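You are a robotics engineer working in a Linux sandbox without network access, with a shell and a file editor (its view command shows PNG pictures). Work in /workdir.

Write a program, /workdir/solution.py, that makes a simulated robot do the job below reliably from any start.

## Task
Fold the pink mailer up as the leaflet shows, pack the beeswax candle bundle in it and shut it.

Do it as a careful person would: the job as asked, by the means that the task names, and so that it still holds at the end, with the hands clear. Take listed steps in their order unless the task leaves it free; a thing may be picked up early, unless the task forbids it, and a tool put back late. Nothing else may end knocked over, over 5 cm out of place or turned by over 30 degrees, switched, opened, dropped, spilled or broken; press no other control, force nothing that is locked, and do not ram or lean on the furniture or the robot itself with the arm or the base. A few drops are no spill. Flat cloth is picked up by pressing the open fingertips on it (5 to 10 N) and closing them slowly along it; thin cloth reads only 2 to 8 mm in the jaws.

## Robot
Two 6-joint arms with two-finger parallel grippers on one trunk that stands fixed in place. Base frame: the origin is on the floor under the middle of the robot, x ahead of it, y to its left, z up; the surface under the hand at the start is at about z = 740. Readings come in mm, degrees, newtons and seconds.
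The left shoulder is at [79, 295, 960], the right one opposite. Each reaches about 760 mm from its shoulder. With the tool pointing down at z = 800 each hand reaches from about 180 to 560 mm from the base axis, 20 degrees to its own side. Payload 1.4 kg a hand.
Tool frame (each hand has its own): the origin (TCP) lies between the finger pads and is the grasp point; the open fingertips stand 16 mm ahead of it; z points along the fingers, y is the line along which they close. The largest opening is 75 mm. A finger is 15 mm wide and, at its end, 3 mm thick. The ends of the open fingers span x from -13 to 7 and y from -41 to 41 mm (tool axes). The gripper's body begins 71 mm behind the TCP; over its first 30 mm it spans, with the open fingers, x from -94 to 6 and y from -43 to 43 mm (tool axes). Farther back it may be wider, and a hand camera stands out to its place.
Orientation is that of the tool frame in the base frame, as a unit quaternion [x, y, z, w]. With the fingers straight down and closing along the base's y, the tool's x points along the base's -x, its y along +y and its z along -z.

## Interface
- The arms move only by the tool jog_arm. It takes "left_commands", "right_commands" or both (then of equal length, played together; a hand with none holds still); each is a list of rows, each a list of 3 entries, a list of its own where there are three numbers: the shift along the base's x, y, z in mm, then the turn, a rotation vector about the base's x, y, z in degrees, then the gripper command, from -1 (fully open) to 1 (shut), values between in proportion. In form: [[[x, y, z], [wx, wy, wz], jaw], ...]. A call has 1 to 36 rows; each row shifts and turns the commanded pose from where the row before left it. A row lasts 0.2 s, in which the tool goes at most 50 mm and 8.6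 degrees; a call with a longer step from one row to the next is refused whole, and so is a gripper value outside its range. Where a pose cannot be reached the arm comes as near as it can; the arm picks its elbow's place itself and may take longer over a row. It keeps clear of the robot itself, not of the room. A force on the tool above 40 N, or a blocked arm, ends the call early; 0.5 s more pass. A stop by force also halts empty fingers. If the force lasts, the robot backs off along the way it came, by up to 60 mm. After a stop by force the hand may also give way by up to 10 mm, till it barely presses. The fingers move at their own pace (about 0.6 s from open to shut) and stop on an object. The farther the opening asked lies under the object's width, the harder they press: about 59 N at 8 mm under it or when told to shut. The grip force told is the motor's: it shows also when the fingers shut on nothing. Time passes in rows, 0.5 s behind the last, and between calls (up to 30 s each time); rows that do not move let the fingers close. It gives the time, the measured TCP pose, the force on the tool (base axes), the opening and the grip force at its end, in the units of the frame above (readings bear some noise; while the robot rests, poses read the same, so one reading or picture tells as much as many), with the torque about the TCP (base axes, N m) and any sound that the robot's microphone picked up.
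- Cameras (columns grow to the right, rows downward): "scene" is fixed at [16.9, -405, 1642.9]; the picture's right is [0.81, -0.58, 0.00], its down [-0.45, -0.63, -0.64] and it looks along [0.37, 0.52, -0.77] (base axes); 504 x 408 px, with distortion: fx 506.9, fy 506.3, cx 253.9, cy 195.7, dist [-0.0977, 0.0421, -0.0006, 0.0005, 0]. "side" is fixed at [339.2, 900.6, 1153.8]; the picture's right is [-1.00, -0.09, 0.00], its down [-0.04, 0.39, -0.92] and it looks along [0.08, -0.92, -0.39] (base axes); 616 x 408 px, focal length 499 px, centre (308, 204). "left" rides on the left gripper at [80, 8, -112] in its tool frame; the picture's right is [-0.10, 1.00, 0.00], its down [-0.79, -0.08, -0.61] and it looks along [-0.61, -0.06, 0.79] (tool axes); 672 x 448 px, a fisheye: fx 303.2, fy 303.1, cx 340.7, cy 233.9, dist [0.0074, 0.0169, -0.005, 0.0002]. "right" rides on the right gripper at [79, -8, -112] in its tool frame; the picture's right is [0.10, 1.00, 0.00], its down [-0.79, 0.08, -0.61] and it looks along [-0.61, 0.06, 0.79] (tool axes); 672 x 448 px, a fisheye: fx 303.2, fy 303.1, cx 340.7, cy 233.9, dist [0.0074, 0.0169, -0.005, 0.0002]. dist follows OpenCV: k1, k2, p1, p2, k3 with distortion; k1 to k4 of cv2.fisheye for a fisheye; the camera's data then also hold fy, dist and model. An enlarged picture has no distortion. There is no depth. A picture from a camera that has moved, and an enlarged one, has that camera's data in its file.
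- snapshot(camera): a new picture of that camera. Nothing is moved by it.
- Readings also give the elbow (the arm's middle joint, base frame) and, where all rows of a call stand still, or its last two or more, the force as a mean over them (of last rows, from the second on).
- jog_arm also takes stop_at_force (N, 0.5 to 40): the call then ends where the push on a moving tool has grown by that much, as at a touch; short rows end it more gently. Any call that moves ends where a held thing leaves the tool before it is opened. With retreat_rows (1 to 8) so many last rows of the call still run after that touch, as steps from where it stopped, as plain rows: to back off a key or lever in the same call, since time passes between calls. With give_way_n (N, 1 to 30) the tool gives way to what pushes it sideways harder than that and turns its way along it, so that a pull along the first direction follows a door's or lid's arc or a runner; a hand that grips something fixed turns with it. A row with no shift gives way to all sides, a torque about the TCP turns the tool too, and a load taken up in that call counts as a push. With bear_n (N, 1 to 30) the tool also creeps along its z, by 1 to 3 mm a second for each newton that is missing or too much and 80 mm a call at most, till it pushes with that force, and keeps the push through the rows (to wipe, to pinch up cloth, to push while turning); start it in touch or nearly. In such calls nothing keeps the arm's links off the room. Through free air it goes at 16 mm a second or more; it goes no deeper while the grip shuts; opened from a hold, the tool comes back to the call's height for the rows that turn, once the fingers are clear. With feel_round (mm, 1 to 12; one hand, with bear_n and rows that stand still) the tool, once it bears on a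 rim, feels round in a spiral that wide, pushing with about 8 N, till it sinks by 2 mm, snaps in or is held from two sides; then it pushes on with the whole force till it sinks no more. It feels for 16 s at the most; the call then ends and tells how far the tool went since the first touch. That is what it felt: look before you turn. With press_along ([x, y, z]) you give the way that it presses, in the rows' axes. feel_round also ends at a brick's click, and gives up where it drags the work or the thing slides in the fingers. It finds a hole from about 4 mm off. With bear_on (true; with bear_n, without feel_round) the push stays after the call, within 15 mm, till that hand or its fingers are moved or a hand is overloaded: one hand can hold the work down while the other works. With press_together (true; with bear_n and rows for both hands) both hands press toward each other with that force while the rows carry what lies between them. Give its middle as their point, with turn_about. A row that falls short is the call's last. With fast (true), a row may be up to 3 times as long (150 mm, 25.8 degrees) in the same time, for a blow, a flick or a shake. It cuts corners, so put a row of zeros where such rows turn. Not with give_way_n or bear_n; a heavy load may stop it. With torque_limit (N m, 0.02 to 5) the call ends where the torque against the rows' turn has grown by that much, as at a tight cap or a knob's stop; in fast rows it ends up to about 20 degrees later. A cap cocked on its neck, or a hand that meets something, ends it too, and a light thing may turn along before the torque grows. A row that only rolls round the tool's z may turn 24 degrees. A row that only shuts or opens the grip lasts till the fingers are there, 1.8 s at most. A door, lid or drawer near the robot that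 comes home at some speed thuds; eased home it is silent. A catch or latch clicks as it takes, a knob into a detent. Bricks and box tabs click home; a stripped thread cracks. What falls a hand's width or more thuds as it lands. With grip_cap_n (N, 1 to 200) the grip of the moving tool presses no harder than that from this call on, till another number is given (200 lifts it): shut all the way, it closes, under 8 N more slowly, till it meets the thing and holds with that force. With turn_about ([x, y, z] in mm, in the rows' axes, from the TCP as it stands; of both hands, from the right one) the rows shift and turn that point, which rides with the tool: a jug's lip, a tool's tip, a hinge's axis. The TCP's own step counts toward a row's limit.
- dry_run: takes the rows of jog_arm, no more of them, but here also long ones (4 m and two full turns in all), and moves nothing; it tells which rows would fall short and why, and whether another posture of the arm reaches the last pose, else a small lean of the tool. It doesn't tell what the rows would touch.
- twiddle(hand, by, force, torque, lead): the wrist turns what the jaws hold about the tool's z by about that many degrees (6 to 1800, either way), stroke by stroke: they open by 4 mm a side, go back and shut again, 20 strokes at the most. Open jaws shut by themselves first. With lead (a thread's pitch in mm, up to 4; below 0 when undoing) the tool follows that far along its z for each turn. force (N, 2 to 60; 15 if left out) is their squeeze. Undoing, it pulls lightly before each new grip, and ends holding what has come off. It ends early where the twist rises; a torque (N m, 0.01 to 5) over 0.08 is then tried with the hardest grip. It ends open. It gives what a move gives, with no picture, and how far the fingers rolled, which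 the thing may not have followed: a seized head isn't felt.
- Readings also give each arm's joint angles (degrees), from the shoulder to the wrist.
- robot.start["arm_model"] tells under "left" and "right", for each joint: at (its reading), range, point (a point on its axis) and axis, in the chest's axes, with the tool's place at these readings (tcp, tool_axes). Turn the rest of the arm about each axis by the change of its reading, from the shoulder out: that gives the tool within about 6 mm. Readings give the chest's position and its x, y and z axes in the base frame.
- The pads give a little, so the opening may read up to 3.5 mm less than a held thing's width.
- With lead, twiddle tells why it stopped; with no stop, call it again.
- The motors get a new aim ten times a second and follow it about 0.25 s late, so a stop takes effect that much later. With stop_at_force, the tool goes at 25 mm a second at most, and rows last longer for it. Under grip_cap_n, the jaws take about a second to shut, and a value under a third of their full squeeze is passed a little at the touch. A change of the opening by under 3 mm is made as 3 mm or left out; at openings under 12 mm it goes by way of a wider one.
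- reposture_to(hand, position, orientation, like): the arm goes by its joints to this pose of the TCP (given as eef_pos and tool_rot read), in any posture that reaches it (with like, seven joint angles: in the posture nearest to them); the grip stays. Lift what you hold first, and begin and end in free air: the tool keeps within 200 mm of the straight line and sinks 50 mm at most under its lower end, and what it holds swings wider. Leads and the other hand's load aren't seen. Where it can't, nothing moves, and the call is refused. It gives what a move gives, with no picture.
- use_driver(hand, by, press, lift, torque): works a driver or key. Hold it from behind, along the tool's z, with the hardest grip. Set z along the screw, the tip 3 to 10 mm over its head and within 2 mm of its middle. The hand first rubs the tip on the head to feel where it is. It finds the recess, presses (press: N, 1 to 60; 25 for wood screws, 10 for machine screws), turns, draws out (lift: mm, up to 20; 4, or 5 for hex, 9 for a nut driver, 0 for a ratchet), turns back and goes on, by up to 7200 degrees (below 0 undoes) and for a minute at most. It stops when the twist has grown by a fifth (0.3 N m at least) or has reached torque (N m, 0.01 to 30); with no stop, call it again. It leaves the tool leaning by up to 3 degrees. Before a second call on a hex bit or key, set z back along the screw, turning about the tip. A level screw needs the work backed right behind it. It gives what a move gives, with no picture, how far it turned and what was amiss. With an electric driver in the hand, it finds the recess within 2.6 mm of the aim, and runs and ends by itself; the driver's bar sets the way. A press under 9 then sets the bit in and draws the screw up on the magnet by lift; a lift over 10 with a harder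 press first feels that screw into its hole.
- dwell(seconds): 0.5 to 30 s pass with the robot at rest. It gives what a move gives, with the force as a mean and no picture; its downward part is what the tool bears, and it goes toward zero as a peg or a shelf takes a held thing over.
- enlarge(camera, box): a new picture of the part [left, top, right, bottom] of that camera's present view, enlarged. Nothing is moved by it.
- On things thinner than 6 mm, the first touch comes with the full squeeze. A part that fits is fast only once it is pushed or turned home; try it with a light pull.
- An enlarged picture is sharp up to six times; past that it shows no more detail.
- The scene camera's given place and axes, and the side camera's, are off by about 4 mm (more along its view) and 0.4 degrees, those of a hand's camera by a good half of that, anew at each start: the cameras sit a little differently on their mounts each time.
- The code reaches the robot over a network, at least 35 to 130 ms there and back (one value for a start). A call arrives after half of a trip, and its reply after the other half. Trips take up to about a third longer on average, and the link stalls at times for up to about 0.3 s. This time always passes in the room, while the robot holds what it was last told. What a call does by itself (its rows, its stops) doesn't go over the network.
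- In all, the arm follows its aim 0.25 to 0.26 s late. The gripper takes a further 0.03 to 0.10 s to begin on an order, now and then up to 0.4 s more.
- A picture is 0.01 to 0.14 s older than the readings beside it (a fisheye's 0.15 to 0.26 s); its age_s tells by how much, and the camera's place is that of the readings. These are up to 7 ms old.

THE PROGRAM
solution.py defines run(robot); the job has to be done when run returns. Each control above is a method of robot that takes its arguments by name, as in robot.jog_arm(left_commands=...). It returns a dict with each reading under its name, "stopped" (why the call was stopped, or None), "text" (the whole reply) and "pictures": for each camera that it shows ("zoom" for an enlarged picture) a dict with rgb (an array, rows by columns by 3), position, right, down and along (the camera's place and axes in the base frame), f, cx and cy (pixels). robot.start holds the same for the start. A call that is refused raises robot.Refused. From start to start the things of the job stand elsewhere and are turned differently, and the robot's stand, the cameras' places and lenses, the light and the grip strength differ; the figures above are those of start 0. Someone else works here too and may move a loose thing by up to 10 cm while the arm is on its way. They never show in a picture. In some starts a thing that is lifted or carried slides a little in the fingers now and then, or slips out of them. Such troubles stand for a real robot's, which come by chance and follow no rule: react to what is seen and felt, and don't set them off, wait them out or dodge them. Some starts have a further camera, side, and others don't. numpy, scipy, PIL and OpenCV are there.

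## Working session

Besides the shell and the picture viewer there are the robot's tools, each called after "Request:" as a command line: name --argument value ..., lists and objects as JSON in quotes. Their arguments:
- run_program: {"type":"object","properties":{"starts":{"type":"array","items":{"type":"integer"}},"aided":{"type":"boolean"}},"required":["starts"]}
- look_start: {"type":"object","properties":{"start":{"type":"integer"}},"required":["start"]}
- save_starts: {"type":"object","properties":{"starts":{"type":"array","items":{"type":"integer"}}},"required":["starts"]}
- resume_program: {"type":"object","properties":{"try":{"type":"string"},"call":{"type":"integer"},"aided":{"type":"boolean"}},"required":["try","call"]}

Start 0 reads:
clock: 0.0
left_eef_pos: [325.9, 228.1, 950.5]
left_tool_rot: [0.004, 1.0, 0.008, 0.007]
left_ft_force: [0.3, -0.4, 0.2]
left_wrist_torque: [0.01, 0.0, 0.03]
left_gripper_width: 75.1
left_finger_force: 0.1
left_joint angles: [13.7, 9.9, 0.0, 100.4, 69.1, 91.0, 13.1]
left_elbow: [124.1, 285.0, 1219.9]
right_eef_pos: [295.7, -397.6, 948.0]
right_tool_rot: [0.007, 1.0, 0.006, -0.016]
right_ft_force: [-0.9, -0.2, -0.3]
right_wrist_torque: [-0.03, 0.02, 0.0]
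right_gripper_width: 75.1
right_finger_force: 0.1
right_joint angles: [-19.5, 7.6, 0.0, 104.2, 70.3, 89.9, -18.6]
right_elbow: [112.0, -318.1, 1221.8]
chest position: [0.0, 0.1, 959.8]
chest axes: [[1.0, 0.0004, 0.0], [-0.0004, 1.0, 0.0], [0.0, 0.0, 1.0]]
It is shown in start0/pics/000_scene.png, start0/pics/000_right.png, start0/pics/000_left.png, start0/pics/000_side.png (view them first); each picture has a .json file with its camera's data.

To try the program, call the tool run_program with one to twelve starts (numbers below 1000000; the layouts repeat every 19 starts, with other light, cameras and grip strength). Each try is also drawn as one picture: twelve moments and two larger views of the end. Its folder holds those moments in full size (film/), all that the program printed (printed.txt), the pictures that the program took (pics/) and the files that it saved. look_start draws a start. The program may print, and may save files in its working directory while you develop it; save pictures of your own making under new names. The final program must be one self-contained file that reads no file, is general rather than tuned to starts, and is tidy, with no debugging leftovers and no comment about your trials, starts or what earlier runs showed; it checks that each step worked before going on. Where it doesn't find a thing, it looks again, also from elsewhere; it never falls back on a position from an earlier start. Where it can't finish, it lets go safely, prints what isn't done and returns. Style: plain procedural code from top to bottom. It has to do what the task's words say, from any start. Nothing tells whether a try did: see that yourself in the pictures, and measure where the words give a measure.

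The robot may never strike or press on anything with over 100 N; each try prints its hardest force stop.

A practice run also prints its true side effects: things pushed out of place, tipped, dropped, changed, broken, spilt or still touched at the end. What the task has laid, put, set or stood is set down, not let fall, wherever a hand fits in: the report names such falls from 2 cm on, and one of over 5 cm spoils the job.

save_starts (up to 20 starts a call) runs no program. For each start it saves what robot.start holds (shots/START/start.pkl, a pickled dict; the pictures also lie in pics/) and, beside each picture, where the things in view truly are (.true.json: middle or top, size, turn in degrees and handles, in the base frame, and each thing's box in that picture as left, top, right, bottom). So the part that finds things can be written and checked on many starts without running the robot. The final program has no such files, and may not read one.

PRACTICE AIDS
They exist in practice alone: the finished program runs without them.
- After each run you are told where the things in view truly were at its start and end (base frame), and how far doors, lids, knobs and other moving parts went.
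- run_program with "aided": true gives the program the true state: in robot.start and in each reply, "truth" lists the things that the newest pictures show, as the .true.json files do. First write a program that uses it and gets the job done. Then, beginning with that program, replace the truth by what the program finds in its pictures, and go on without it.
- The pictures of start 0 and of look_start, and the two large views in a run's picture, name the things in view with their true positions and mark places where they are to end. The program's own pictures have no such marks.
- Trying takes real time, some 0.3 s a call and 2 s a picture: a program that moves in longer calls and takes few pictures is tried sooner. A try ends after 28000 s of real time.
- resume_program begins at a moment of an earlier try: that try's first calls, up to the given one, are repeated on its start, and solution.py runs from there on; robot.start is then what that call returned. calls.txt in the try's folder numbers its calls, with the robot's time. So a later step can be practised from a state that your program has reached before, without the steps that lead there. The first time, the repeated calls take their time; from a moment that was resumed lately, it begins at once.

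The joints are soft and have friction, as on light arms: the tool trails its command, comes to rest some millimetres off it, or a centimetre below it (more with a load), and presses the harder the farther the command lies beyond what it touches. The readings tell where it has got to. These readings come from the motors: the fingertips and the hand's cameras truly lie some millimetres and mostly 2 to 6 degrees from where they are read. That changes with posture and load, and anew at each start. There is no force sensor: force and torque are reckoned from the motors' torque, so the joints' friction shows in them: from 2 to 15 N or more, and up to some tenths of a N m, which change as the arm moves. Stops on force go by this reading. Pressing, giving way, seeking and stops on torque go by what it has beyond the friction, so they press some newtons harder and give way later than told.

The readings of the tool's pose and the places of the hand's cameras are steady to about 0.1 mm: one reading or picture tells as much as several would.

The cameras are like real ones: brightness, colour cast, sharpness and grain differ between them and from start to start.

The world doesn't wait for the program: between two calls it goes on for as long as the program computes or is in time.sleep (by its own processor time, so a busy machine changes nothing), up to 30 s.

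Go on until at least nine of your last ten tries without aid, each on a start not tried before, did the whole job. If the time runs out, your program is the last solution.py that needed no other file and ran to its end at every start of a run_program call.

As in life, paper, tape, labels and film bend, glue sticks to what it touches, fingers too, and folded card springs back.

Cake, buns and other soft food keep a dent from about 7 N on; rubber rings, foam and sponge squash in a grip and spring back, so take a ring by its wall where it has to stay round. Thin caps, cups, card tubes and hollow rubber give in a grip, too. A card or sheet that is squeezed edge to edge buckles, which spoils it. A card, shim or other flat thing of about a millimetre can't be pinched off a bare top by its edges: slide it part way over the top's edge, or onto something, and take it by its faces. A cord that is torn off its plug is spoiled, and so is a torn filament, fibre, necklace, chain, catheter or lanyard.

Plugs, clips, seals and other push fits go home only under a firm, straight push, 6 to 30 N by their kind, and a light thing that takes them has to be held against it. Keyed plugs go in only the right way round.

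```bash
cd /workdir; ls -laR . | head -60; cat start0/pics/*.json; nproc; python3 -V
```

```text
.:
total 16
drwxr-xr-x  4 agent agent 4096 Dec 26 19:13 .
drwxr-xr-x 22 root  root  4096 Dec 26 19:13 ..
drwxr-xr-x  2 agent agent 4096 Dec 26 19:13 pics
drwxr-xr-x  3 agent agent 4096 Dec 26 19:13 start0

./pics:
total 8
drwxr-xr-x 2 agent agent 4096 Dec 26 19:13 .
drwxr-xr-x 4 agent agent 4096 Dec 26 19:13 ..

./start0:
total 12
drwxr-xr-x 3 agent agent 4096 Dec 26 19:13 .
drwxr-xr-x 4 agent agent 4096 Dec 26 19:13 ..
drwxr-xr-x 2 agent agent 4096 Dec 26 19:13 pics

./start0/pics:
total 1568
drwxr-xr-x 2 agent agent   4096 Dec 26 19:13 .
drwxr-xr-x 3 agent agent   4096 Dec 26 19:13 ..
-rw-r--r-- 1 agent agent    272 Jan  1  1970 000_left.json
-rw-r--r-- 1 agent agent 421256 Jan  1  1970 000_left.png
-rw-r--r-- 1 agent agent    272 Jan  1  1970 000_right.json
-rw-r--r-- 1 agent agent 461401 Jan  1  1970 000_right.png
-rw-r--r-- 1 agent agent    274 Jan  1  1970 000_scene.json
-rw-r--r-- 1 agent agent 299751 Jan  1  1970 000_scene.png
-rw-r--r-- 1 agent agent    197 Jan  1  1970 000_side.json
-rw-r--r-- 1 agent agent 392981 Jan  1  1970 000_side.png
{"position": [244.4, 236.0, 1062.2], "right": [0.1071, 0.9941, 0.0175], "down": [0.7785, -0.0948, 0.6204], "along": [0.6184, -0.0528, -0.7841], "f": 303.2, "cx": 340.7, "cy": 233.9, "fy": 303.1, "dist": [0.0074, 0.0169, -0.005, 0.0002], "model": "fisheye", "age_s": 0.214}{"position": [219.8, -406.1, 1063.3], "right": [-0.0816, 0.9966, 0.0171], "down": [0.8082, 0.0561, 0.5863], "along": [0.5833, 0.0617, -0.8099], "f": 303.2, "cx": 340.7, "cy": 233.9, "fy": 303.1, "dist": [0.0074, 0.0169, -0.005, 0.0002], "model": "fisheye", "age_s": 0.198}{"position": [16.9, -405.0, 1642.9], "right": [0.8117, -0.584, 0.0], "down": [-0.4499, -0.6254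, -0.6376], "along": [0.3724, 0.5175, -0.7704], "f": 506.9, "cx": 253.9, "cy": 195.7, "fy": 506.3, "dist": [-0.0977, 0.0421, -0.0006, 0.0005, 0], "model": "radial", "age_s": 0.117}{"position": [339.2, 900.6, 1153.8], "right": [-0.9959, -0.0903, 0.0], "down": [-0.0355, 0.3916, -0.9195], "along": [0.0831, -0.9157, -0.3932], "f": 499.1, "cx": 308.0, "cy": 204.0, "age_s": 0.132}2
Python 3.13.15
```

View /workdir/start0/pics/000_scene.png

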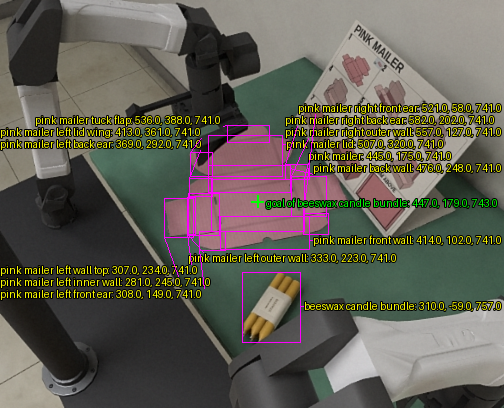

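View /workdir/start0/pics/000_right.png

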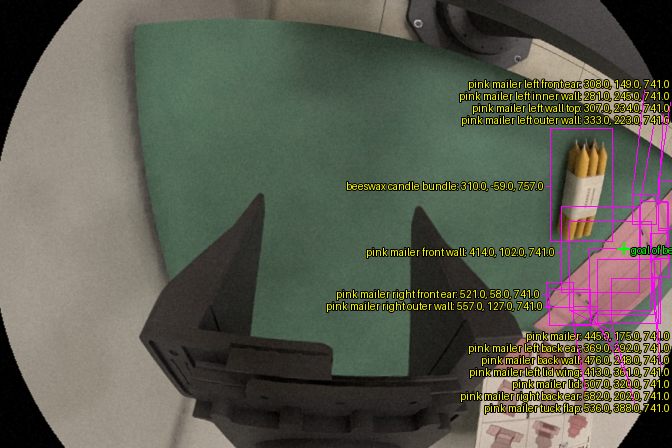

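View /workdir/start0/pics/000_left.png

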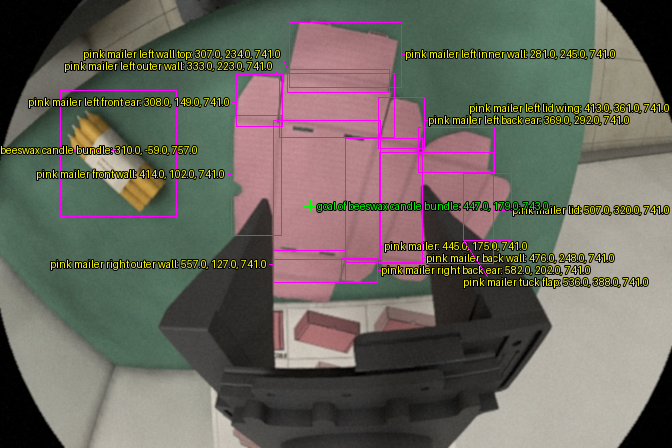

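View /workdir/start0/pics/000_side.png

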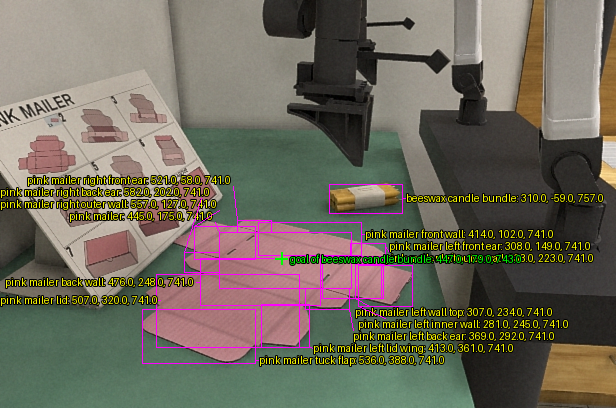

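Request:
save_starts --starts '[0,1,2,3,4,5,6,7,8,9,10,11,12,13,14,15,16,17,18]'

```text
shots/0: start.pkl, pics/000_scene.true.json, pics/000_right.true.json, pics/000_left.true.json, pics/000_side.true.json
shots/1: start.pkl, pics/000_scene.true.json, pics/000_right.true.json, pics/000_left.true.json, pics/000_side.true.json
shots/2: start.pkl, pics/000_scene.true.json, pics/000_right.true.json, pics/000_left.true.json, pics/000_side.true.json
shots/3: start.pkl, pics/000_scene.true.json, pics/000_right.true.json, pics/000_left.true.json, pics/000_side.true.json
shots/4: start.pkl, pics/000_scene.true.json, pics/000_right.true.json, pics/000_left.true.json, pics/000_side.true.json
shots/5: start.pkl, pics/000_scene.true.json, pics/000_right.true.json, pics/000_left.true.json, pics/000_side.true.json
shots/6: start.pkl, pics/000_scene.true.json, pics/000_right.true.json, pics/000_left.true.json, pics/000_side.true.json
shots/7: start.pkl, pics/000_scene.true.json, pics/000_right.true.json, pics/000_left.true.json, pics/000_side.true.json
shots/8: start.pkl, pics/000_scene.true.json, pics/000_right.true.json, pics/000_left.true.json, pics/000_side.true.json
shots/9: start.pkl, pics/000_scene.true.json, pics/000_right.true.json, pics/000_left.true.json, pics/000_side.true.json
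shots/10: start.pkl, pics/000_scene.true.json, pics/000_right.true.json, pics/000_left.true.json, pics/000_side.true.json
shots/11: start.pkl, pics/000_scene.true.json, pics/000_right.true.json, pics/000_left.true.json, pics/000_side.true.json
shots/12: start.pkl, pics/000_scene.true.json, pics/000_right.true.json, pics/000_left.true.json, pics/000_side.true.json
shots/13: start.pkl, pics/000_scene.true.json, pics/000_right.true.json, pics/000_left.true.json, pics/000_side.true.json
shots/14: start.pkl, pics/000_scene.true.json, pics/000_right.true.json, pics/000_left.true.json, pics/000_side.true.json
shots/15: start.pkl, pics/000_scene.true.json, pics/000_right.true.json, pics/000_left.true.json, pics/000_side.true.json
shots/16: start.pkl, pics/000_scene.true.json, pics/000_right.true.json, pics/000_left.true.json, pics/000_side.true.json
shots/17: start.pkl, pics/000_scene.true.json, pics/000_right.true.json, pics/000_left.true.json, pics/000_side.true.json
shots/18: start.pkl, pics/000_scene.true.json, pics/000_right.true.json, pics/000_left.true.json, pics/000_side.true.json
```

```bash
cd /workdir; cat > solution.py <<'E'
import numpy as np
def run(robot):
    s=robot.start
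    print(s.keys())
    print(s['text'])
    print(s.get('truth'))
    print(s['arm_model'])
    r=robot.enlarge(camera='scene',box=[310,10,490,240])
    print(r['text'])
    r=robot.enlarge(camera='side',box=[0,60,230,310])
    r=robot.enlarge(camera='scene',box=[150,110,350,270])
    r=robot.enlarge(camera='left',box=[210,10,530,310])
    r=robot.enlarge(camera='side',box=[130,200,430,380])
E
```

```text
(no output)
```

Request:
run_program --starts '[0]' --aided true

```text
start 0: the program ran to its end; ended at 1 s after 5 calls; force stops 0; side effects: none; picture: runs/002_start0/film.png
truly, at the start (base frame, mm): pink mailer middle [445.0, 175.0, 741.0], turned -23.0 degrees; beeswax candle bundle middle [310.0, -59.0, 757.0], turned -157.0 degrees; pink mailer inside top [447.0, 179.0, 743.0], turned -23.0 degrees; pink mailer left outer wall middle [333.0, 223.0, 741.0], turned to -0.0 degrees (shut 90.0, open 0.0); pink mailer left wall top middle [307.0, 234.0, 741.0], turned to 0.0 degrees (shut 90.0, open 0.0); pink mailer left inner wall middle [281.0, 245.0, 741.0], turned to 0.0 degrees (shut 90.0, open 0.0); pink mailer left back ear middle [369.0, 292.0, 741.0], turned to 0.0 degrees (shut 90.0, open 0.0); pink mailer left front ear middle [308.0, 149.0, 741.0], turned to -0.0 degrees (shut 90.0, open 0.0); pink mailer back wall middle [476.0, 248.0, 741.0], turned to -0.0 degrees (shut 90.0, open 0.0); pink mailer front wall middle [414.0, 102.0, 741.0], turned to 0.0 degrees (shut 90.0, open 0.0); pink mailer left lid wing middle [413.0, 361.0, 741.0], turned to 0.0 degrees (shut 90.0, open 0.0); pink mailer lid middle [507.0, 320.0, 741.0], turned to -0.0 degrees (shut 90.0, open 0.0); pink mailer right outer wall middle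 [557.0, 127.0, 741.0], turned to -0.0 degrees (shut 90.0, open 0.0); pink mailer right back ear middle [582.0, 202.0, 741.0], turned to 0.0 degrees (shut 90.0, open 0.0); pink mailer right front ear middle [521.0, 58.0, 741.0], turned to -0.0 degrees (shut 90.0, open 0.0); pink mailer tuck flap middle [536.0, 388.0, 741.0], turned to -0.0 degrees (shut 90.0, open 0.0)
truly, at the end (base frame, mm): pink mailer middle [445.0, 175.0, 741.0], turned -23.0 degrees; beeswax candle bundle middle [310.0, -59.0, 757.0], turned -157.0 degrees; pink mailer inside top [447.0, 179.0, 743.0], turned -23.0 degrees; pink mailer left outer wall middle [333.0, 223.0, 741.0], turned to -0.0 degrees (shut 90.0, open 0.0); pink mailer left wall top middle [307.0, 234.0, 741.0], turned to 0.0 degrees (shut 90.0, open 0.0); pink mailer left inner wall middle [281.0, 245.0, 741.0], turned to 0.0 degrees (shut 90.0, open 0.0); pink mailer left back ear middle [369.0, 292.0, 741.0], turned to 0.0 degrees (shut 90.0, open 0.0); pink mailer left front ear middle [308.0, 149.0, 741.0], turned to -0.0 degrees (shut 90.0, open 0.0); pink mailer back wall middle [476.0, 248.0, 741.0], turned to -0.0 degrees (shut 90.0, open 0.0); pink mailer front wall middle [414.0, 102.0, 741.0], turned to 0.0 degrees (shut 90.0, open 0.0); pink mailer left lid wing middle [413.0, 361.0, 741.0], turned to 0.0 degrees (shut 90.0, open 0.0); pink mailer lid middle [507.0, 320.0, 741.0], turned to -0.0 degrees (shut 90.0, open 0.0); pink mailer right outer wall middle [557.0, 127.0, 741.0], turned to -0.0 degrees (shut 90.0, open 0.0); pink mailer right back ear middle [582.0, 202.0, 741.0], turned to 0.0 degrees (shut 90.0, open 0.0); pink mailer right front ear middle [521.0, 58.0, 741.0], turned to -0.0 degrees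 (shut 90.0, open 0.0); pink mailer tuck flap middle [536.0, 388.0, 741.0], turned to -0.0 degrees (shut 90.0, open 0.0)
truly, parts that move: pink mailer left outer wall turns from 90 (shut) to 0 (open) degrees: -0 at the start, -0 to -0 on the way, -0 at the end; pink mailer left wall top turns from 90 (shut) to 0 (open) degrees: 0 at the start, 0 to 0 on the way, 0 at the end; pink mailer left inner wall turns from 90 (shut) to 0 (open) degrees: 0 at the start, 0 to 0 on the way, 0 at the end; pink mailer left back ear turns from 90 (shut) to 0 (open) degrees: 0 at the start, 0 to 0 on the way, 0 at the end; pink mailer left front ear turns from 90 (shut) to 0 (open) degrees: -0 at the start, -0 to -0 on the way, -0 at the end; pink mailer back wall turns from 90 (shut) to 0 (open) degrees: -0 at the start, -0 to -0 on the way, -0 at the end; pink mailer front wall turns from 90 (shut) to 0 (open) degrees: 0 at the start, 0 to 0 on the way, 0 at the end; pink mailer left lid wing turns from 90 (shut) to 0 (open) degrees: 0 at the start, 0 to 0 on the way, 0 at the end
'name': 'pink mailer lid', 'centre': [507.0, 320.0, 741.0], 'moves': 'turns', 'axis': [0.92, -0.39, 0.0], 'pivot': [486.0, 272.0, 741.0], 'now': -0.0, 'shut_open': [90.0, 0.0]}, {'name': 'pink mailer right outer wall', 'centre': [557.0, 127.0, 741.0], 'moves': 'turns', 'axis': [-0.39, -0.92, 0.0], 'pivot': [533.0, 137.0, 741.0], 'now': -0.0, 'shut_open': [90.0, 0.0]}, {'name': 'pink mailer right back ear', 'centre': [582.0, 202.0, 741.0], 'handles': [[598.0, 191.0, 741.0]], 'moves': 'turns', 'axis': [-0.39, -0.92, 0.0], 'pivot': [561.0, 213.0, 741.0], 'now': 0.0, 'shut_open': [90.0, 0.0]}, {'name': 'pink mailer right front ear', 'centre': [521.0, 58.0, 741.0], 'handles': [[539.0, 54.0, 741.0]], 'moves':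 'turns', 'axis': [-0.39, -0.92, 0.0], 'pivot': [498.0, 65.0, 741.0], 'now': -0.0, 'shut_open': [90.0, 0.0]}, {'name': 'pink mailer tuck flap', 'centre': [536.0, 388.0, 741.0], 'handles': [[541.0, 401.0, 741.0]], 'moves': 'turns', 'axis': [0.92, -0.39, 0.0], 'pivot': [527.0, 368.0, 741.0], 'now': -0.0, 'shut_open': [90.0, 0.0]}]
{'left': {'at': [13.68, 9.93, 0.0, 100.37, 69.14, 91.05, 13.14], 'range': [[-148.0, 173.0], [-88.0, 118.0], [0.0, 0.0], [2.0, 175.0], [-88.0, 88.0], [2.0, 178.0], [-118.0, 118.0]], 'point': [[60.0, 300.0, -40.9], [79.4, 295.2, 0.0], [79.4, 295.2, 0.0], [123.7, 284.5, 260.0], [367.2, 225.2, 231.3], [406.3, 215.7, 157.7], [368.4, 225.6, 122.0]], 'axis': [[0.0, 0.0, -1.0], [0.2364, 0.9717, 0.0], [0.0, 0.0, 0.0], [0.2364, 0.9717, 0.0], [0.2364, 0.9717, 0.0], [0.9716, -0.2364, 0.0097], [-0.0137, -0.0154, 0.9998]], 'slides': [False, False, False, False, False, False, False], 'tcp': [326.2, 228.1, -9.5], 'tool_axes': [[-0.9999, 0.0093, -0.0136], [0.0091, 0.9998, 0.0156], [0.0137, 0.0154, -0.9998]]}, 'right': {'at': [-19.45, 7.56, 0.0, 104.15, 70.27, 89.89, -18.59], 'range': [[-148.0, 173.0], [-88.0, 118.0], [0.0, 0.0], [2.0, 175.0], [-88.0, 88.0], [2.0, 178.0], [-118.0, 118.0]], 'point': [[60.0, -300.0, -40.9], [78.9, -306.6, 0.0], [78.9, -306.6, 0.0], [111.6, -318.2, 261.7], [347.2, -401.4, 226.8], [382.0, -413.7, 151.5], [343.6, -400.1, 117.6]], 'axis': [[0.0, 0.0, 1.0], [0.333, 0.9429, 0.0], [0.0, 0.0, 0.0], [0.333, 0.9429, 0.0], [0.333, 0.9429, 0.0], [-0.9424, 0.3328, 0.0345], [-0.0319, 0.0134, -0.9994]], 'slides': [False, False, False, False, False, False, False], 'tcp': [295.5, -397.7, -11.9], 'tool_axes': [[-0.9994, 0.0148, 0.0321], [0.0152, 0.9998, 0.0129], [-0.0319, 0.0134, -0.9994]]}}
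1.72 times; it has an f, cx and cy of its own
```

```bash
cd /workdir; ls -R runs/002_start0 | head -40; cat runs/002_start0/printed.txt | head -c 9000; ls shots/0 shots/0/pics
```

```text
runs/002_start0:
calls.txt
film
film.png
pics
printed.txt
solution.py

runs/002_start0/film:
00_0s.png
01_0s.png
02_0s.png
03_0s.png
04_0s.png
05_0s.png
06_1s.png
07_1s.png
08_1s.png
09_1s.png
10_1s.png
11_1s.png

runs/002_start0/pics:
000_left.json
000_left.png
000_right.json
000_right.png
000_scene.json
000_scene.png
000_side.json
000_side.png
001_zoom.json
001_zoom.png
002_zoom.json
002_zoom.png
003_zoom.json
003_zoom.png
004_zoom.json
004_zoom.png
005_zoom.json
dict_keys(['stopped', 'text', 'clock', 'left_eef_pos', 'left_tool_rot', 'left_ft_force', 'left_wrist_torque', 'left_gripper_width', 'left_finger_force', 'left_joint angles', 'left_elbow', 'right_eef_pos', 'right_tool_rot', 'right_ft_force', 'right_wrist_torque', 'right_gripper_width', 'right_finger_force', 'right_joint angles', 'right_elbow', 'chest position', 'chest axes', 'truth', 'pictures', 'arm_model'])
clock: 0.0
left_eef_pos: [325.9, 228.1, 950.5]
left_tool_rot: [0.004, 1.0, 0.008, 0.007]
left_ft_force: [0.3, -0.4, 0.2]
left_wrist_torque: [0.01, 0.0, 0.03]
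left_gripper_width: 75.1
left_finger_force: 0.1
left_joint angles: [13.7, 9.9, 0.0, 100.4, 69.1, 91.0, 13.1]
left_elbow: [124.1, 285.0, 1219.9]
right_eef_pos: [295.7, -397.6, 948.0]
right_tool_rot: [0.007, 1.0, 0.006, -0.016]
right_ft_force: [-0.9, -0.2, -0.3]
right_wrist_torque: [-0.03, 0.02, 0.0]
right_gripper_width: 75.1
right_finger_force: 0.1
right_joint angles: [-19.5, 7.6, 0.0, 104.2, 70.3, 89.9, -18.6]
right_elbow: [112.0, -318.1, 1221.8]
chest position: [0.0, 0.1, 959.8]
chest axes: [[1.0, 0.0004, 0.0], [-0.0004, 1.0, 0.0], [0.0, 0.0, 1.0]]
[{'name': 'pink mailer', 'centre': [445.0, 175.0, 741.0], 'size': [191.0, 108.0, 3.0], 'yaw': -23.0, 'tilt': 0, 'foot_top_z': [740.0, 743.0]}, {'name': 'beeswax candle bundle', 'centre': [310.0, -59.0, 757.0], 'size': [142.0, 51.0, 34.0], 'yaw': -157.0, 'tilt': 0, 'foot_top_z': [740.0, 774.0]}, {'name': 'pink mailer inside', 'top': [447.0, 179.0, 743.0], 'size': [147.0, 81.0], 'yaw': -23.0}, {'name': 'pink mailer left outer wall', 'centre': [333.0, 223.0, 741.0], 'moves': 'turns', 'axis': [0.39, 0.92, 0.0], 'pivot': [357.0, 213.0, 741.0], 'now': -0.0, 'shut_open': [90.0, 0.0]}, {'name': 'pink mailer left wall top', 'centre': [307.0, 234.0, 741.0], 'moves': 'turns', 'axis': [0.39, 0.92, 0.0], 'pivot': [310.0, 233.0, 741.0], 'now': 0.0, 'shut_open': [90.0, 0.0]}, {'name': 'pink mailer left inner wall', 'centre': [281.0, 245.0, 741.0], 'handles': [[265.0, 252.0, 741.0]], 'moves': 'turns', 'axis': [0.39, 0.92, 0.0], 'pivot': [304.0, 235.0, 741.0], 'now': 0.0, 'shut_open': [90.0, 0.0]}, {'name': 'pink mailer left back ear', 'centre': [369.0, 292.0, 741.0], 'handles': [[350.0, 296.0, 741.0]], 'moves': 'turns', 'axis': [0.39, 0.92, 0.0], 'pivot': [391.0, 285.0, 741.0], 'now': 0.0, 'shut_open': [90.0, 0.0]}, {'name': 'pink mailer left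 front ear', 'centre': [308.0, 149.0, 741.0], 'handles': [[292.0, 160.0, 741.0]], 'moves': 'turns', 'axis': [0.39, 0.92, 0.0], 'pivot': [328.0, 138.0, 741.0], 'now': -0.0, 'shut_open': [90.0, 0.0]}, {'name': 'pink mailer back wall', 'centre': [476.0, 248.0, 741.0], 'moves': 'turns', 'axis': [0.92, -0.39, 0.0], 'pivot': [466.0, 225.0, 741.0], 'now': -0.0, 'shut_open': [90.0, 0.0]}, {'name': 'pink mailer front wall', 'centre': [414.0, 102.0, 741.0], 'moves': 'turns', 'axis': [-0.92, 0.39, 0.0], 'pivot': [424.0, 125.0, 741.0], 'now': 0.0, 'shut_open': [90.0, 0.0]}, {'name': 'pink mailer left lid wing', 'centre': [413.0, 361.0, 741.0], 'handles': [[403.0, 378.0, 741.0]], 'moves': 'turns', 'axis': [0.39, 0.92, 0.0], 'pivot': [428.0, 352.0, 741.0], 'now': 0.0, 'shut_open': [90.0, 0.0]}, {'name': 'pink mailer lid', 'centre': [507.0, 320.0, 741.0], 'moves': 'turns', 'axis': [0.92, -0.39, 0.0], 'pivot': [486.0, 272.0, 741.0], 'now': -0.0, 'shut_open': [90.0, 0.0]}, {'name': 'pink mailer right outer wall', 'centre': [557.0, 127.0, 741.0], 'moves': 'turns', 'axis': [-0.39, -0.92, 0.0], 'pivot': [533.0, 137.0, 741.0], 'now': -0.0, 'shut_open': [90.0, 0.0]}, {'name': 'pink mailer right back ear', 'centre': [582.0, 202.0, 741.0], 'handles': [[598.0, 191.0, 741.0]], 'moves': 'turns', 'axis': [-0.39, -0.92, 0.0], 'pivot': [561.0, 213.0, 741.0], 'now': 0.0, 'shut_open': [90.0, 0.0]}, {'name': 'pink mailer right front ear', 'centre': [521.0, 58.0, 741.0], 'handles': [[539.0, 54.0, 741.0]], 'moves': 'turns', 'axis': [-0.39, -0.92, 0.0], 'pivot': [498.0, 65.0, 741.0], 'now': -0.0, 'shut_open': [90.0, 0.0]}, {'name': 'pink mailer tuck flap', 'centre': [536.0, 388.0, 741.0], 'handles': [[541.0, 401.0, 741.0]], 'moves': 'turns', 'axis': [0.92, -0.39, 0.0], 'pivot': [527.0, 368.0, 741.0], 'now':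 -0.0, 'shut_open': [90.0, 0.0]}]
{'left': {'at': [13.68, 9.93, 0.0, 100.37, 69.14, 91.05, 13.14], 'range': [[-148.0, 173.0], [-88.0, 118.0], [0.0, 0.0], [2.0, 175.0], [-88.0, 88.0], [2.0, 178.0], [-118.0, 118.0]], 'point': [[60.0, 300.0, -40.9], [79.4, 295.2, 0.0], [79.4, 295.2, 0.0], [123.7, 284.5, 260.0], [367.2, 225.2, 231.3], [406.3, 215.7, 157.7], [368.4, 225.6, 122.0]], 'axis': [[0.0, 0.0, -1.0], [0.2364, 0.9717, 0.0], [0.0, 0.0, 0.0], [0.2364, 0.9717, 0.0], [0.2364, 0.9717, 0.0], [0.9716, -0.2364, 0.0097], [-0.0137, -0.0154, 0.9998]], 'slides': [False, False, False, False, False, False, False], 'tcp': [326.2, 228.1, -9.5], 'tool_axes': [[-0.9999, 0.0093, -0.0136], [0.0091, 0.9998, 0.0156], [0.0137, 0.0154, -0.9998]]}, 'right': {'at': [-19.45, 7.56, 0.0, 104.15, 70.27, 89.89, -18.59], 'range': [[-148.0, 173.0], [-88.0, 118.0], [0.0, 0.0], [2.0, 175.0], [-88.0, 88.0], [2.0, 178.0], [-118.0, 118.0]], 'point': [[60.0, -300.0, -40.9], [78.9, -306.6, 0.0], [78.9, -306.6, 0.0], [111.6, -318.2, 261.7], [347.2, -401.4, 226.8], [382.0, -413.7, 151.5], [343.6, -400.1, 117.6]], 'axis': [[0.0, 0.0, 1.0], [0.333, 0.9429, 0.0], [0.0, 0.0, 0.0], [0.333, 0.9429, 0.0], [0.333, 0.9429, 0.0], [-0.9424, 0.3328, 0.0345], [-0.0319, 0.0134, -0.9994]], 'slides': [False, False, False, False, False, False, False], 'tcp': [295.5, -397.7, -11.9], 'tool_axes': [[-0.9994, 0.0148, 0.0321], [0.0152, 0.9998, 0.0129], [-0.0319, 0.0134, -0.9994]]}}
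1.72 times; it has an f, cx and cy of its own
shots/0:
pics
start.pkl

shots/0/pics:
000_left.json
000_left.png
000_left.true.json
000_right.json
000_right.png
000_right.true.json
000_scene.json
000_scene.png
000_scene.true.json
000_side.json
000_side.png
000_side.true.json
```

View /workdir/runs/002_start0/pics/001_zoom.png

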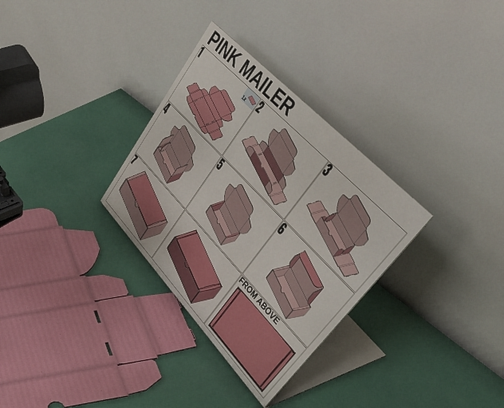

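View /workdir/runs/002_start0/pics/002_zoom.png

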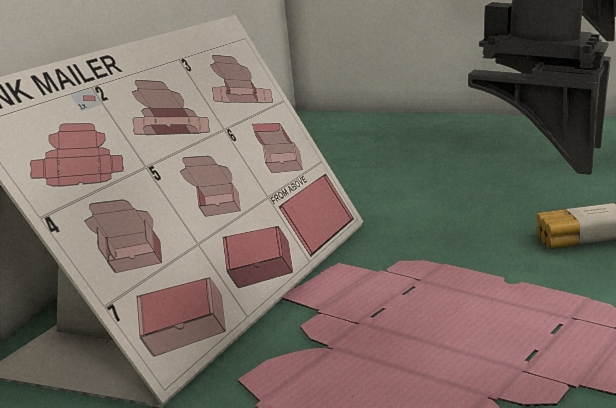

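View /workdir/runs/002_start0/pics/003_zoom.png

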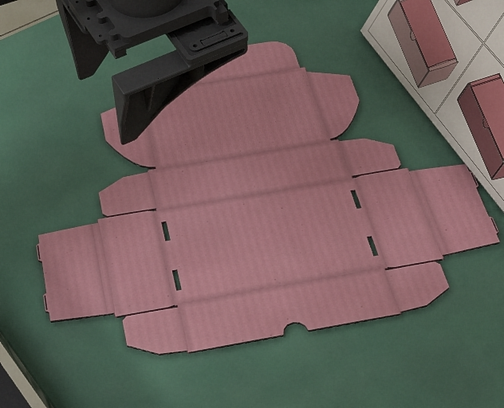

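View /workdir/runs/002_start0/pics/004_zoom.png

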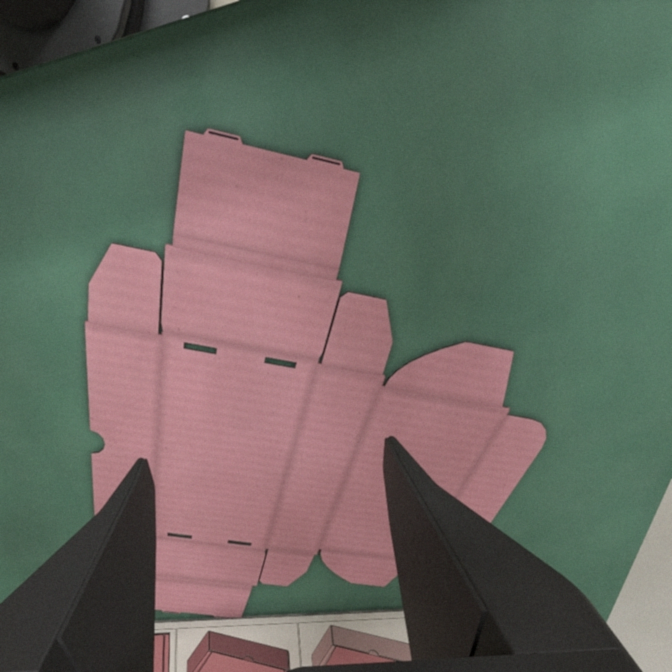

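View /workdir/runs/002_start0/pics/005_zoom.png

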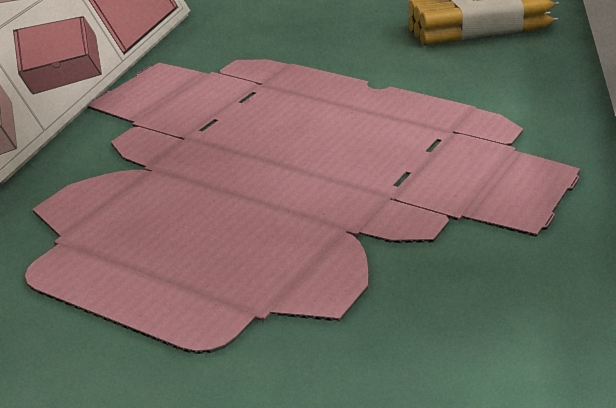

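```bash
cd /workdir; cat > ov.py <<'E'
import pickle, json, numpy as np, cv2
from PIL import Image
ims=[]
for i in range(19):
    s=pickle.load(open(f'shots/{i}/start.pkl','rb'))
    im=s['pictures']['scene']['rgb'].copy()
    cv2.putText(im,str(i),(10,30),0,1,(255,255,0),2)
    ims.append(im)
    T={}
    for c in s['pictures']:
        for t in json.load(open(f'shots/{i}/pics/000_{c}.true.json')):
            T[t['name']]=t
    m=T['pink mailer'];c=[v for k,v in T.items() if 'candle' in k][0]
    print(i,list(s['pictures']),m['centre'],m['size'],m['yaw'],'|',c['centre'],c['size'],c['yaw'], s['left_eef_pos'],s['right_eef_pos'],s['chest position'],s['pictures']['scene']['position'], [k for k in T if 'mailer' not in k])
ims.append(np.zeros_like(ims[0]))
for k in range(0,20,10):
    g=np.vstack([np.hstack([cv2.resize(x,(400,324),interpolation=cv2.INTER_AREA) for x in ims[k+r*5:k+r*5+5]]) for r in range(2)])
    Image.fromarray(g).save(f'ov{k}.png')
E
head -c 1500 shots/0/pics/000_scene.true.json; echo; python3 ov.py
```

```text
{"time_s": 0.0, "things": [{"name": "pink mailer", "centre": [445.0, 175.0, 741.0], "size": [191.0, 108.0, 3.0], "yaw": -23.0, "tilt": 0, "foot_top_z": [740.0, 743.0], "box": [211, 179, 304, 231]}, {"name": "beeswax candle bundle", "centre": [310.0, -59.0, 757.0], "size": [142.0, 51.0, 34.0], "yaw": -157.0, "tilt": 0, "foot_top_z": [740.0, 774.0], "box": [242, 272, 300, 342]}, {"name": "pink mailer inside", "top": [447.0, 179.0, 743.0], "size": [147.0, 81.0], "yaw": -23.0}, {"name": "pink mailer left outer wall", "centre": [333.0, 223.0, 741.0], "moves": "turns", "axis": [0.39, 0.92, 0.0], "pivot": [357.0, 213.0, 741.0], "now": -0.0, "shut_open": [90.0, 0.0], "box": [188, 193, 219, 235]}, {"name": "pink mailer left wall top", "centre": [307.0, 234.0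, 741.0], "moves": "turns", "axis": [0.39, 0.92, 0.0], "pivot": [310.0, 233.0, 741.0], "now": 0.0, "shut_open": [90.0, 0.0], "box": [187, 197, 195, 234]}, {"name": "pink mailer left inner wall", "centre": [281.0, 245.0, 741.0], "handles": [[265.0, 252.0, 741.0]], "moves": "turns", "axis": [0.39, 0.92, 0.0], "pivot": [304.0, 235.0, 741.0], "now": 0.0, "shut_open": [90.0, 0.0], "box": [164, 198, 193, 237]}, {"name": "pink mailer left back ear", "centre": [369.0, 292.0, 741.0], "handles": [[350.0, 296.0, 741.0]], "moves": "turns", "axis": [0.39, 0.92, 0.0], "pivot": [391.0, 285.0, 741.0], "now": 0.0, "shut_open": [90.0, 0.0], "box": [189, 178, 212, 196]}, {"name": "pink mailer left front ear", "centre": [308.0, 149.0, 741.0], "handlesTraceback (most recent call last):
  File "/workdir/ov.py", line 12, in <module>
    T[t['name']]=t
      ~^^^^^^^^
TypeError: string indices must be integers, not 'str'
```

```bash
cd /workdir; sed -i "s/true.json')):/true.json'))['things']:/" ov.py; python3 ov.py
```

```text
0 ['scene', 'right', 'left', 'side'] [445.0, 175.0, 741.0] [191.0, 108.0, 3.0] -23.0 | [310.0, -59.0, 757.0] [142.0, 51.0, 34.0] -157.0 [325.9, 228.1, 950.5] [295.7, -397.6, 948.0] [0.0, 0.1, 959.8] [  16.9 -405.  1642.9] ['beeswax candle bundle']
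1 ['scene', 'right', 'left', 'side'] [233.0, 217.0, 741.0] [191.0, 108.0, 3.0] -117.0 | [247.0, -105.0, 757.0] [142.0, 51.0, 34.0] -52.0 [272.8, 362.3, 950.4] [264.0, 54.2, 953.1] [0.2, 0.0, 960.1] [  27.7   93.2 1733.3] ['beeswax candle bundle']
2 ['scene', 'right', 'left', 'side'] [309.0, 56.0, 741.0] [191.0, 108.0, 3.0] -139.0 | [300.0, -224.0, 757.0] [142.0, 51.0, 34.0] 7.0 [319.7, 89.8, 952.4] [352.2, -179.6, 951.4] [0.0, -0.0, 960.0] [ 514.8   -7.1 2087. ] ['beeswax candle bundle']
3 ['scene', 'right', 'left', 'side'] [312.0, 102.0, 741.0] [191.0, 108.0, 3.0] -91.0 | [433.0, -139.0, 757.0] [142.0, 51.0, 34.0] 147.0 [285.7, 171.8, 1010.4] [283.3, -436.0, 1010.8] [-0.0, -0.1, 959.9] [ 131.2 -125.9 1807.4] ['beeswax candle bundle']
4 ['scene', 'right', 'left', 'side'] [276.0, 292.0, 741.0] [191.0, 108.0, 3.0] -75.0 | [375.0, -53.0, 757.0] [142.0, 51.0, 34.0] -25.0 [267.9, 297.1, 1021.9] [270.0, 41.8, 952.5] [0.1, 0.1, 960.1] [ 198.8  382.2 1717.8] ['beeswax candle bundle']
5 ['scene', 'right', 'left', 'side'] [352.0, 92.0, 741.0] [191.0, 108.0, 3.0] -106.0 | [448.0, -173.0, 757.0] [142.0, 51.0, 34.0] 26.0 [358.7, 165.5, 952.1] [269.8, -444.2, 984.1] [-0.1, 0.0, 959.9] [ 197.1 -213.3 1797.9] ['beeswax candle bundle']
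6 ['scene', 'right', 'left', 'side'] [323.0, 268.0, 741.0] [191.0, 108.0, 3.0] -90.0 | [485.0, -208.0, 757.0] [142.0, 51.0, 34.0] -54.0 [282.0, 280.9, 949.5] [308.2, -373.6, 948.3] [0.0, 0.1, 960.1] [ 128.1 -118.7 1787. ] ['beeswax candle bundle']
7 ['scene', 'right', 'left', 'side'] [303.0, -69.0, 741.0] [191.0, 108.0, 3.0] -13.0 | [368.0, -263.0, 757.0] [142.0, 51.0, 34.0] -169.0 [275.1, 1.8, 981.9] [308.7, -282.0, 1019.6] [-0.1, 0.1, 960.1] [ 138.1 -130.2 1697.6] ['beeswax candle bundle']
8 ['scene', 'right', 'left', 'side'] [385.0, 165.0, 741.0] [191.0, 108.0, 3.0] -70.0 | [454.0, -215.0, 757.0] [142.0, 51.0, 34.0] 127.0 [280.8, 187.4, 1003.2] [358.7, -474.2, 949.9] [-0.2, 0.1, 960.1] [ 182.2 -341.  1768.4] ['beeswax candle bundle']
9 ['scene', 'right', 'left', 'side'] [312.0, 97.0, 741.0] [191.0, 108.0, 3.0] -147.0 | [338.0, -238.0, 757.0] [142.0, 51.0, 34.0] -25.0 [313.1, 109.9, 951.7] [314.9, -111.2, 951.4] [0.0, 0.2, 960.0] [ 587.4 -135.1 2077.5] ['beeswax candle bundle']
10 ['scene', 'right', 'left', 'side'] [328.0, 188.0, 741.0] [191.0, 108.0, 3.0] -145.0 | [430.0, -204.0, 757.0] [142.0, 51.0, 34.0] -38.0 [326.9, 289.3, 950.9] [272.4, -48.2, 950.3] [0.0, -0.1, 959.9] [ 271.5  -38.  1733.4] ['beeswax candle bundle']
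11 ['scene', 'right', 'left', 'side'] [322.0, 77.0, 741.0] [191.0, 108.0, 3.0] -67.0 | [290.0, -270.0, 757.0] [142.0, 51.0, 34.0] -83.0 [309.0, 118.3, 951.6] [302.7, -138.3, 993.4] [0.1, 0.1, 959.9] [ -35.6  819.4 2202. ] ['beeswax candle bundle']
12 ['scene', 'right', 'left', 'side'] [264.0, 147.0, 741.0] [191.0, 108.0, 3.0] -96.0 | [280.0, -188.0, 757.0] [142.0, 51.0, 34.0] 24.0 [321.7, 233.3, 993.3] [267.9, -51.7, 983.6] [-0.1, 0.1, 960.0] [ 150.   -41.8 1718.7] ['beeswax candle bundle']
13 ['scene', 'right', 'left', 'side'] [398.0, 123.0, 741.0] [191.0, 108.0, 3.0] -82.0 | [503.0, -161.0, 757.0] [142.0, 51.0, 34.0] 23.0 [331.5, 221.3, 949.4] [282.0, -434.4, 999.7] [-0.1, 0.1, 960.1] [ 171.2 -116.6 1763.3] ['beeswax candle bundle']
14 ['scene', 'right', 'left', 'side'] [479.0, 18.0, 741.0] [191.0, 108.0, 3.0] -118.0 | [478.0, -241.0, 757.0] [142.0, 51.0, 34.0] 111.0 [314.7, 101.8, 951.4] [382.3, -184.4, 951.0] [-0.0, 0.1, 959.9] [ 200.1 -350.2 2011.6] ['beeswax candle bundle']
15 ['scene', 'right', 'left', 'side'] [269.0, 149.0, 741.0] [191.0, 108.0, 3.0] -49.0 | [242.0, -292.0, 757.0] [142.0, 51.0, 34.0] 159.0 [348.7, 186.6, 951.3] [312.8, -110.6, 987.7] [-0.1, 0.1, 960.1] [ 121.7  -28.3 1784.5] ['beeswax candle bundle']
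16 ['scene', 'right', 'left', 'side'] [386.0, 48.0, 741.0] [191.0, 108.0, 3.0] -59.0 | [379.0, -207.0, 757.0] [142.0, 51.0, 34.0] 94.0 [311.2, 117.6, 951.7] [303.1, -135.9, 1012.7] [0.2, 0.1, 959.9] [ 137.1  548.8 1516.3] ['beeswax candle bundle']
17 ['scene', 'right', 'left', 'side'] [321.0, 130.0, 741.0] [191.0, 108.0, 3.0] -59.0 | [433.0, -94.0, 757.0] [142.0, 51.0, 34.0] -164.0 [300.7, 257.0, 995.7] [366.4, -463.3, 950.2] [-0.0, 0.2, 960.0] [  95.4  -87.7 1797.3] ['beeswax candle bundle']
18 ['scene', 'right', 'left', 'side'] [388.0, 251.0, 741.0] [191.0, 108.0, 3.0] -62.0 | [467.0, -132.0, 757.0] [142.0, 51.0, 34.0] -50.0 [362.4, 297.3, 950.5] [302.4, -380.4, 947.3] [-0.1, 0.2, 960.0] [ 291.5 -241.  2157.6] ['beeswax candle bundle']
```

View /workdir/ov0.png

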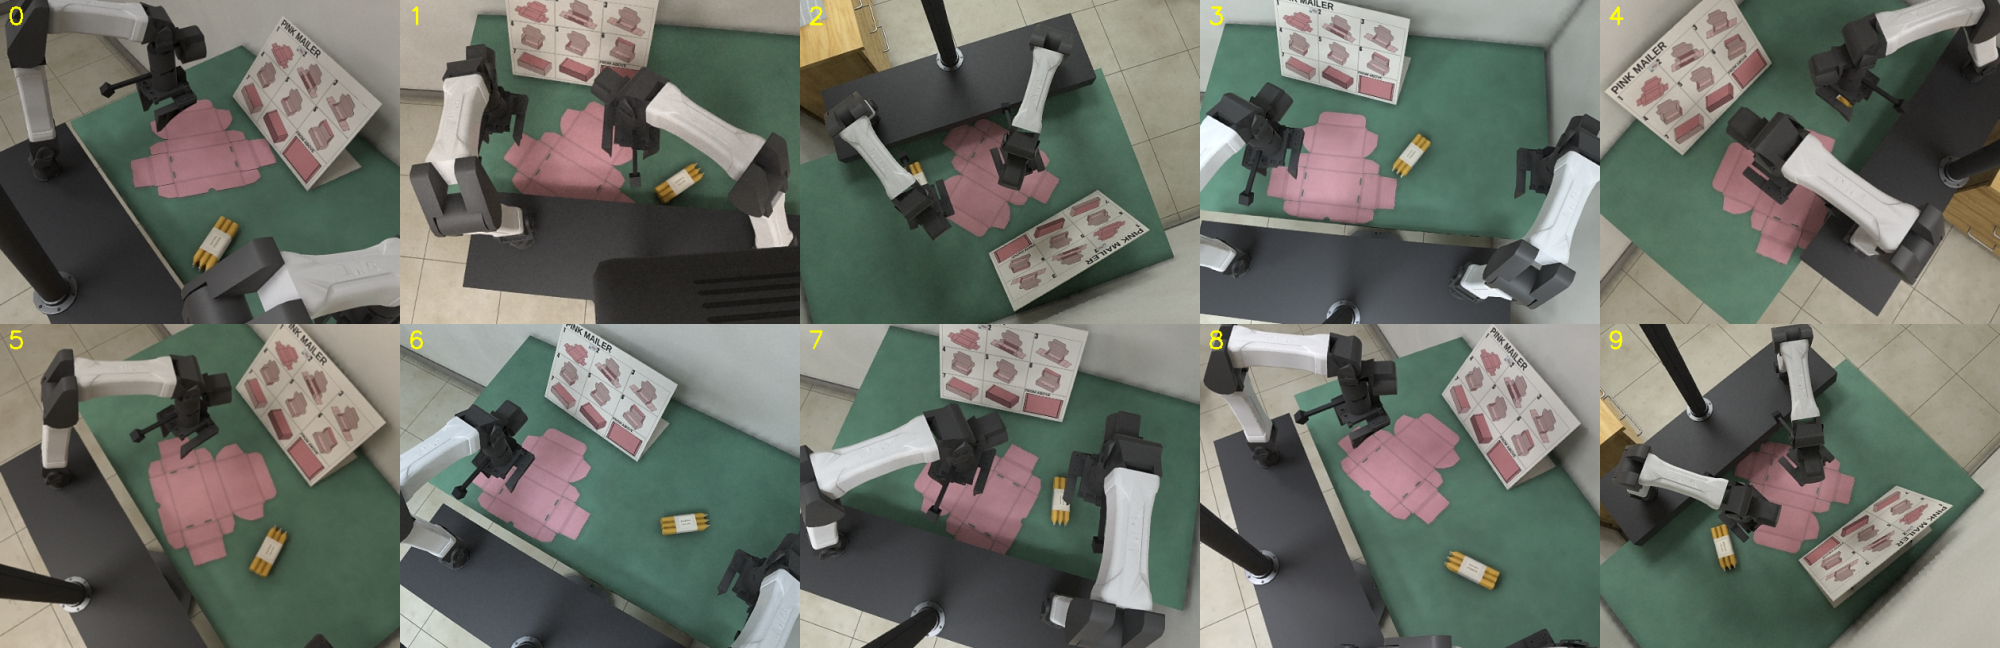

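View /workdir/ov10.png

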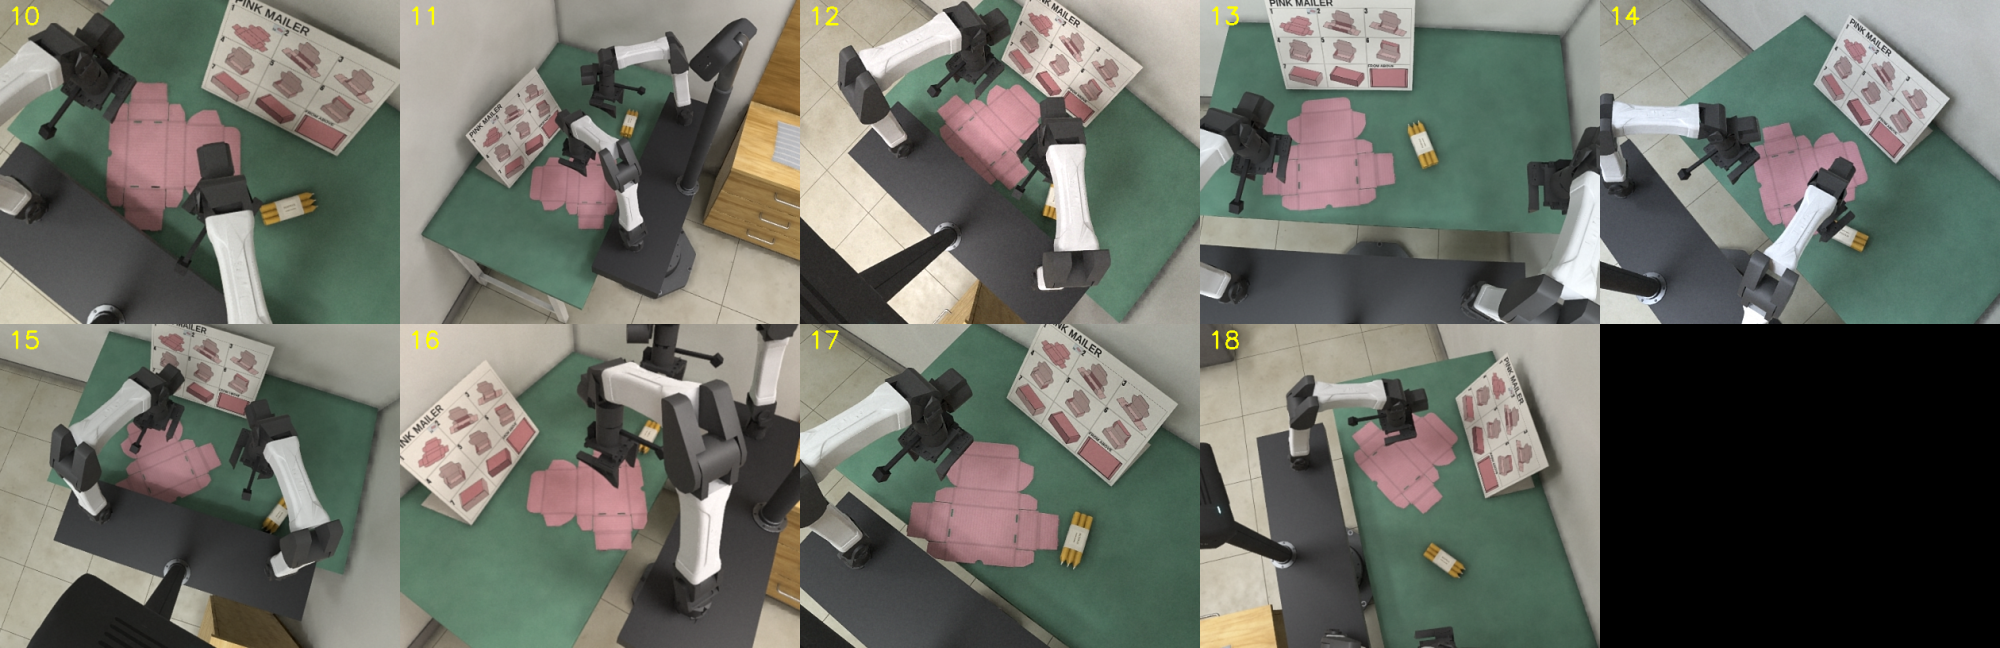

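```bash
cd /workdir; cat > solution.py <<'E'
import numpy as np
def run(robot):
    s=robot.start
    for b in ([80,0,150,57],[135,0,205,57],[200,0,270,57],[80,40,150,97],[135,40,205,97],[200,40,270,97],[95,65,165,122],[150,65,220,122],[200,65,270,122]):
        r=robot.enlarge(camera='scene',box=b)
E
```

```text
(no output)
```

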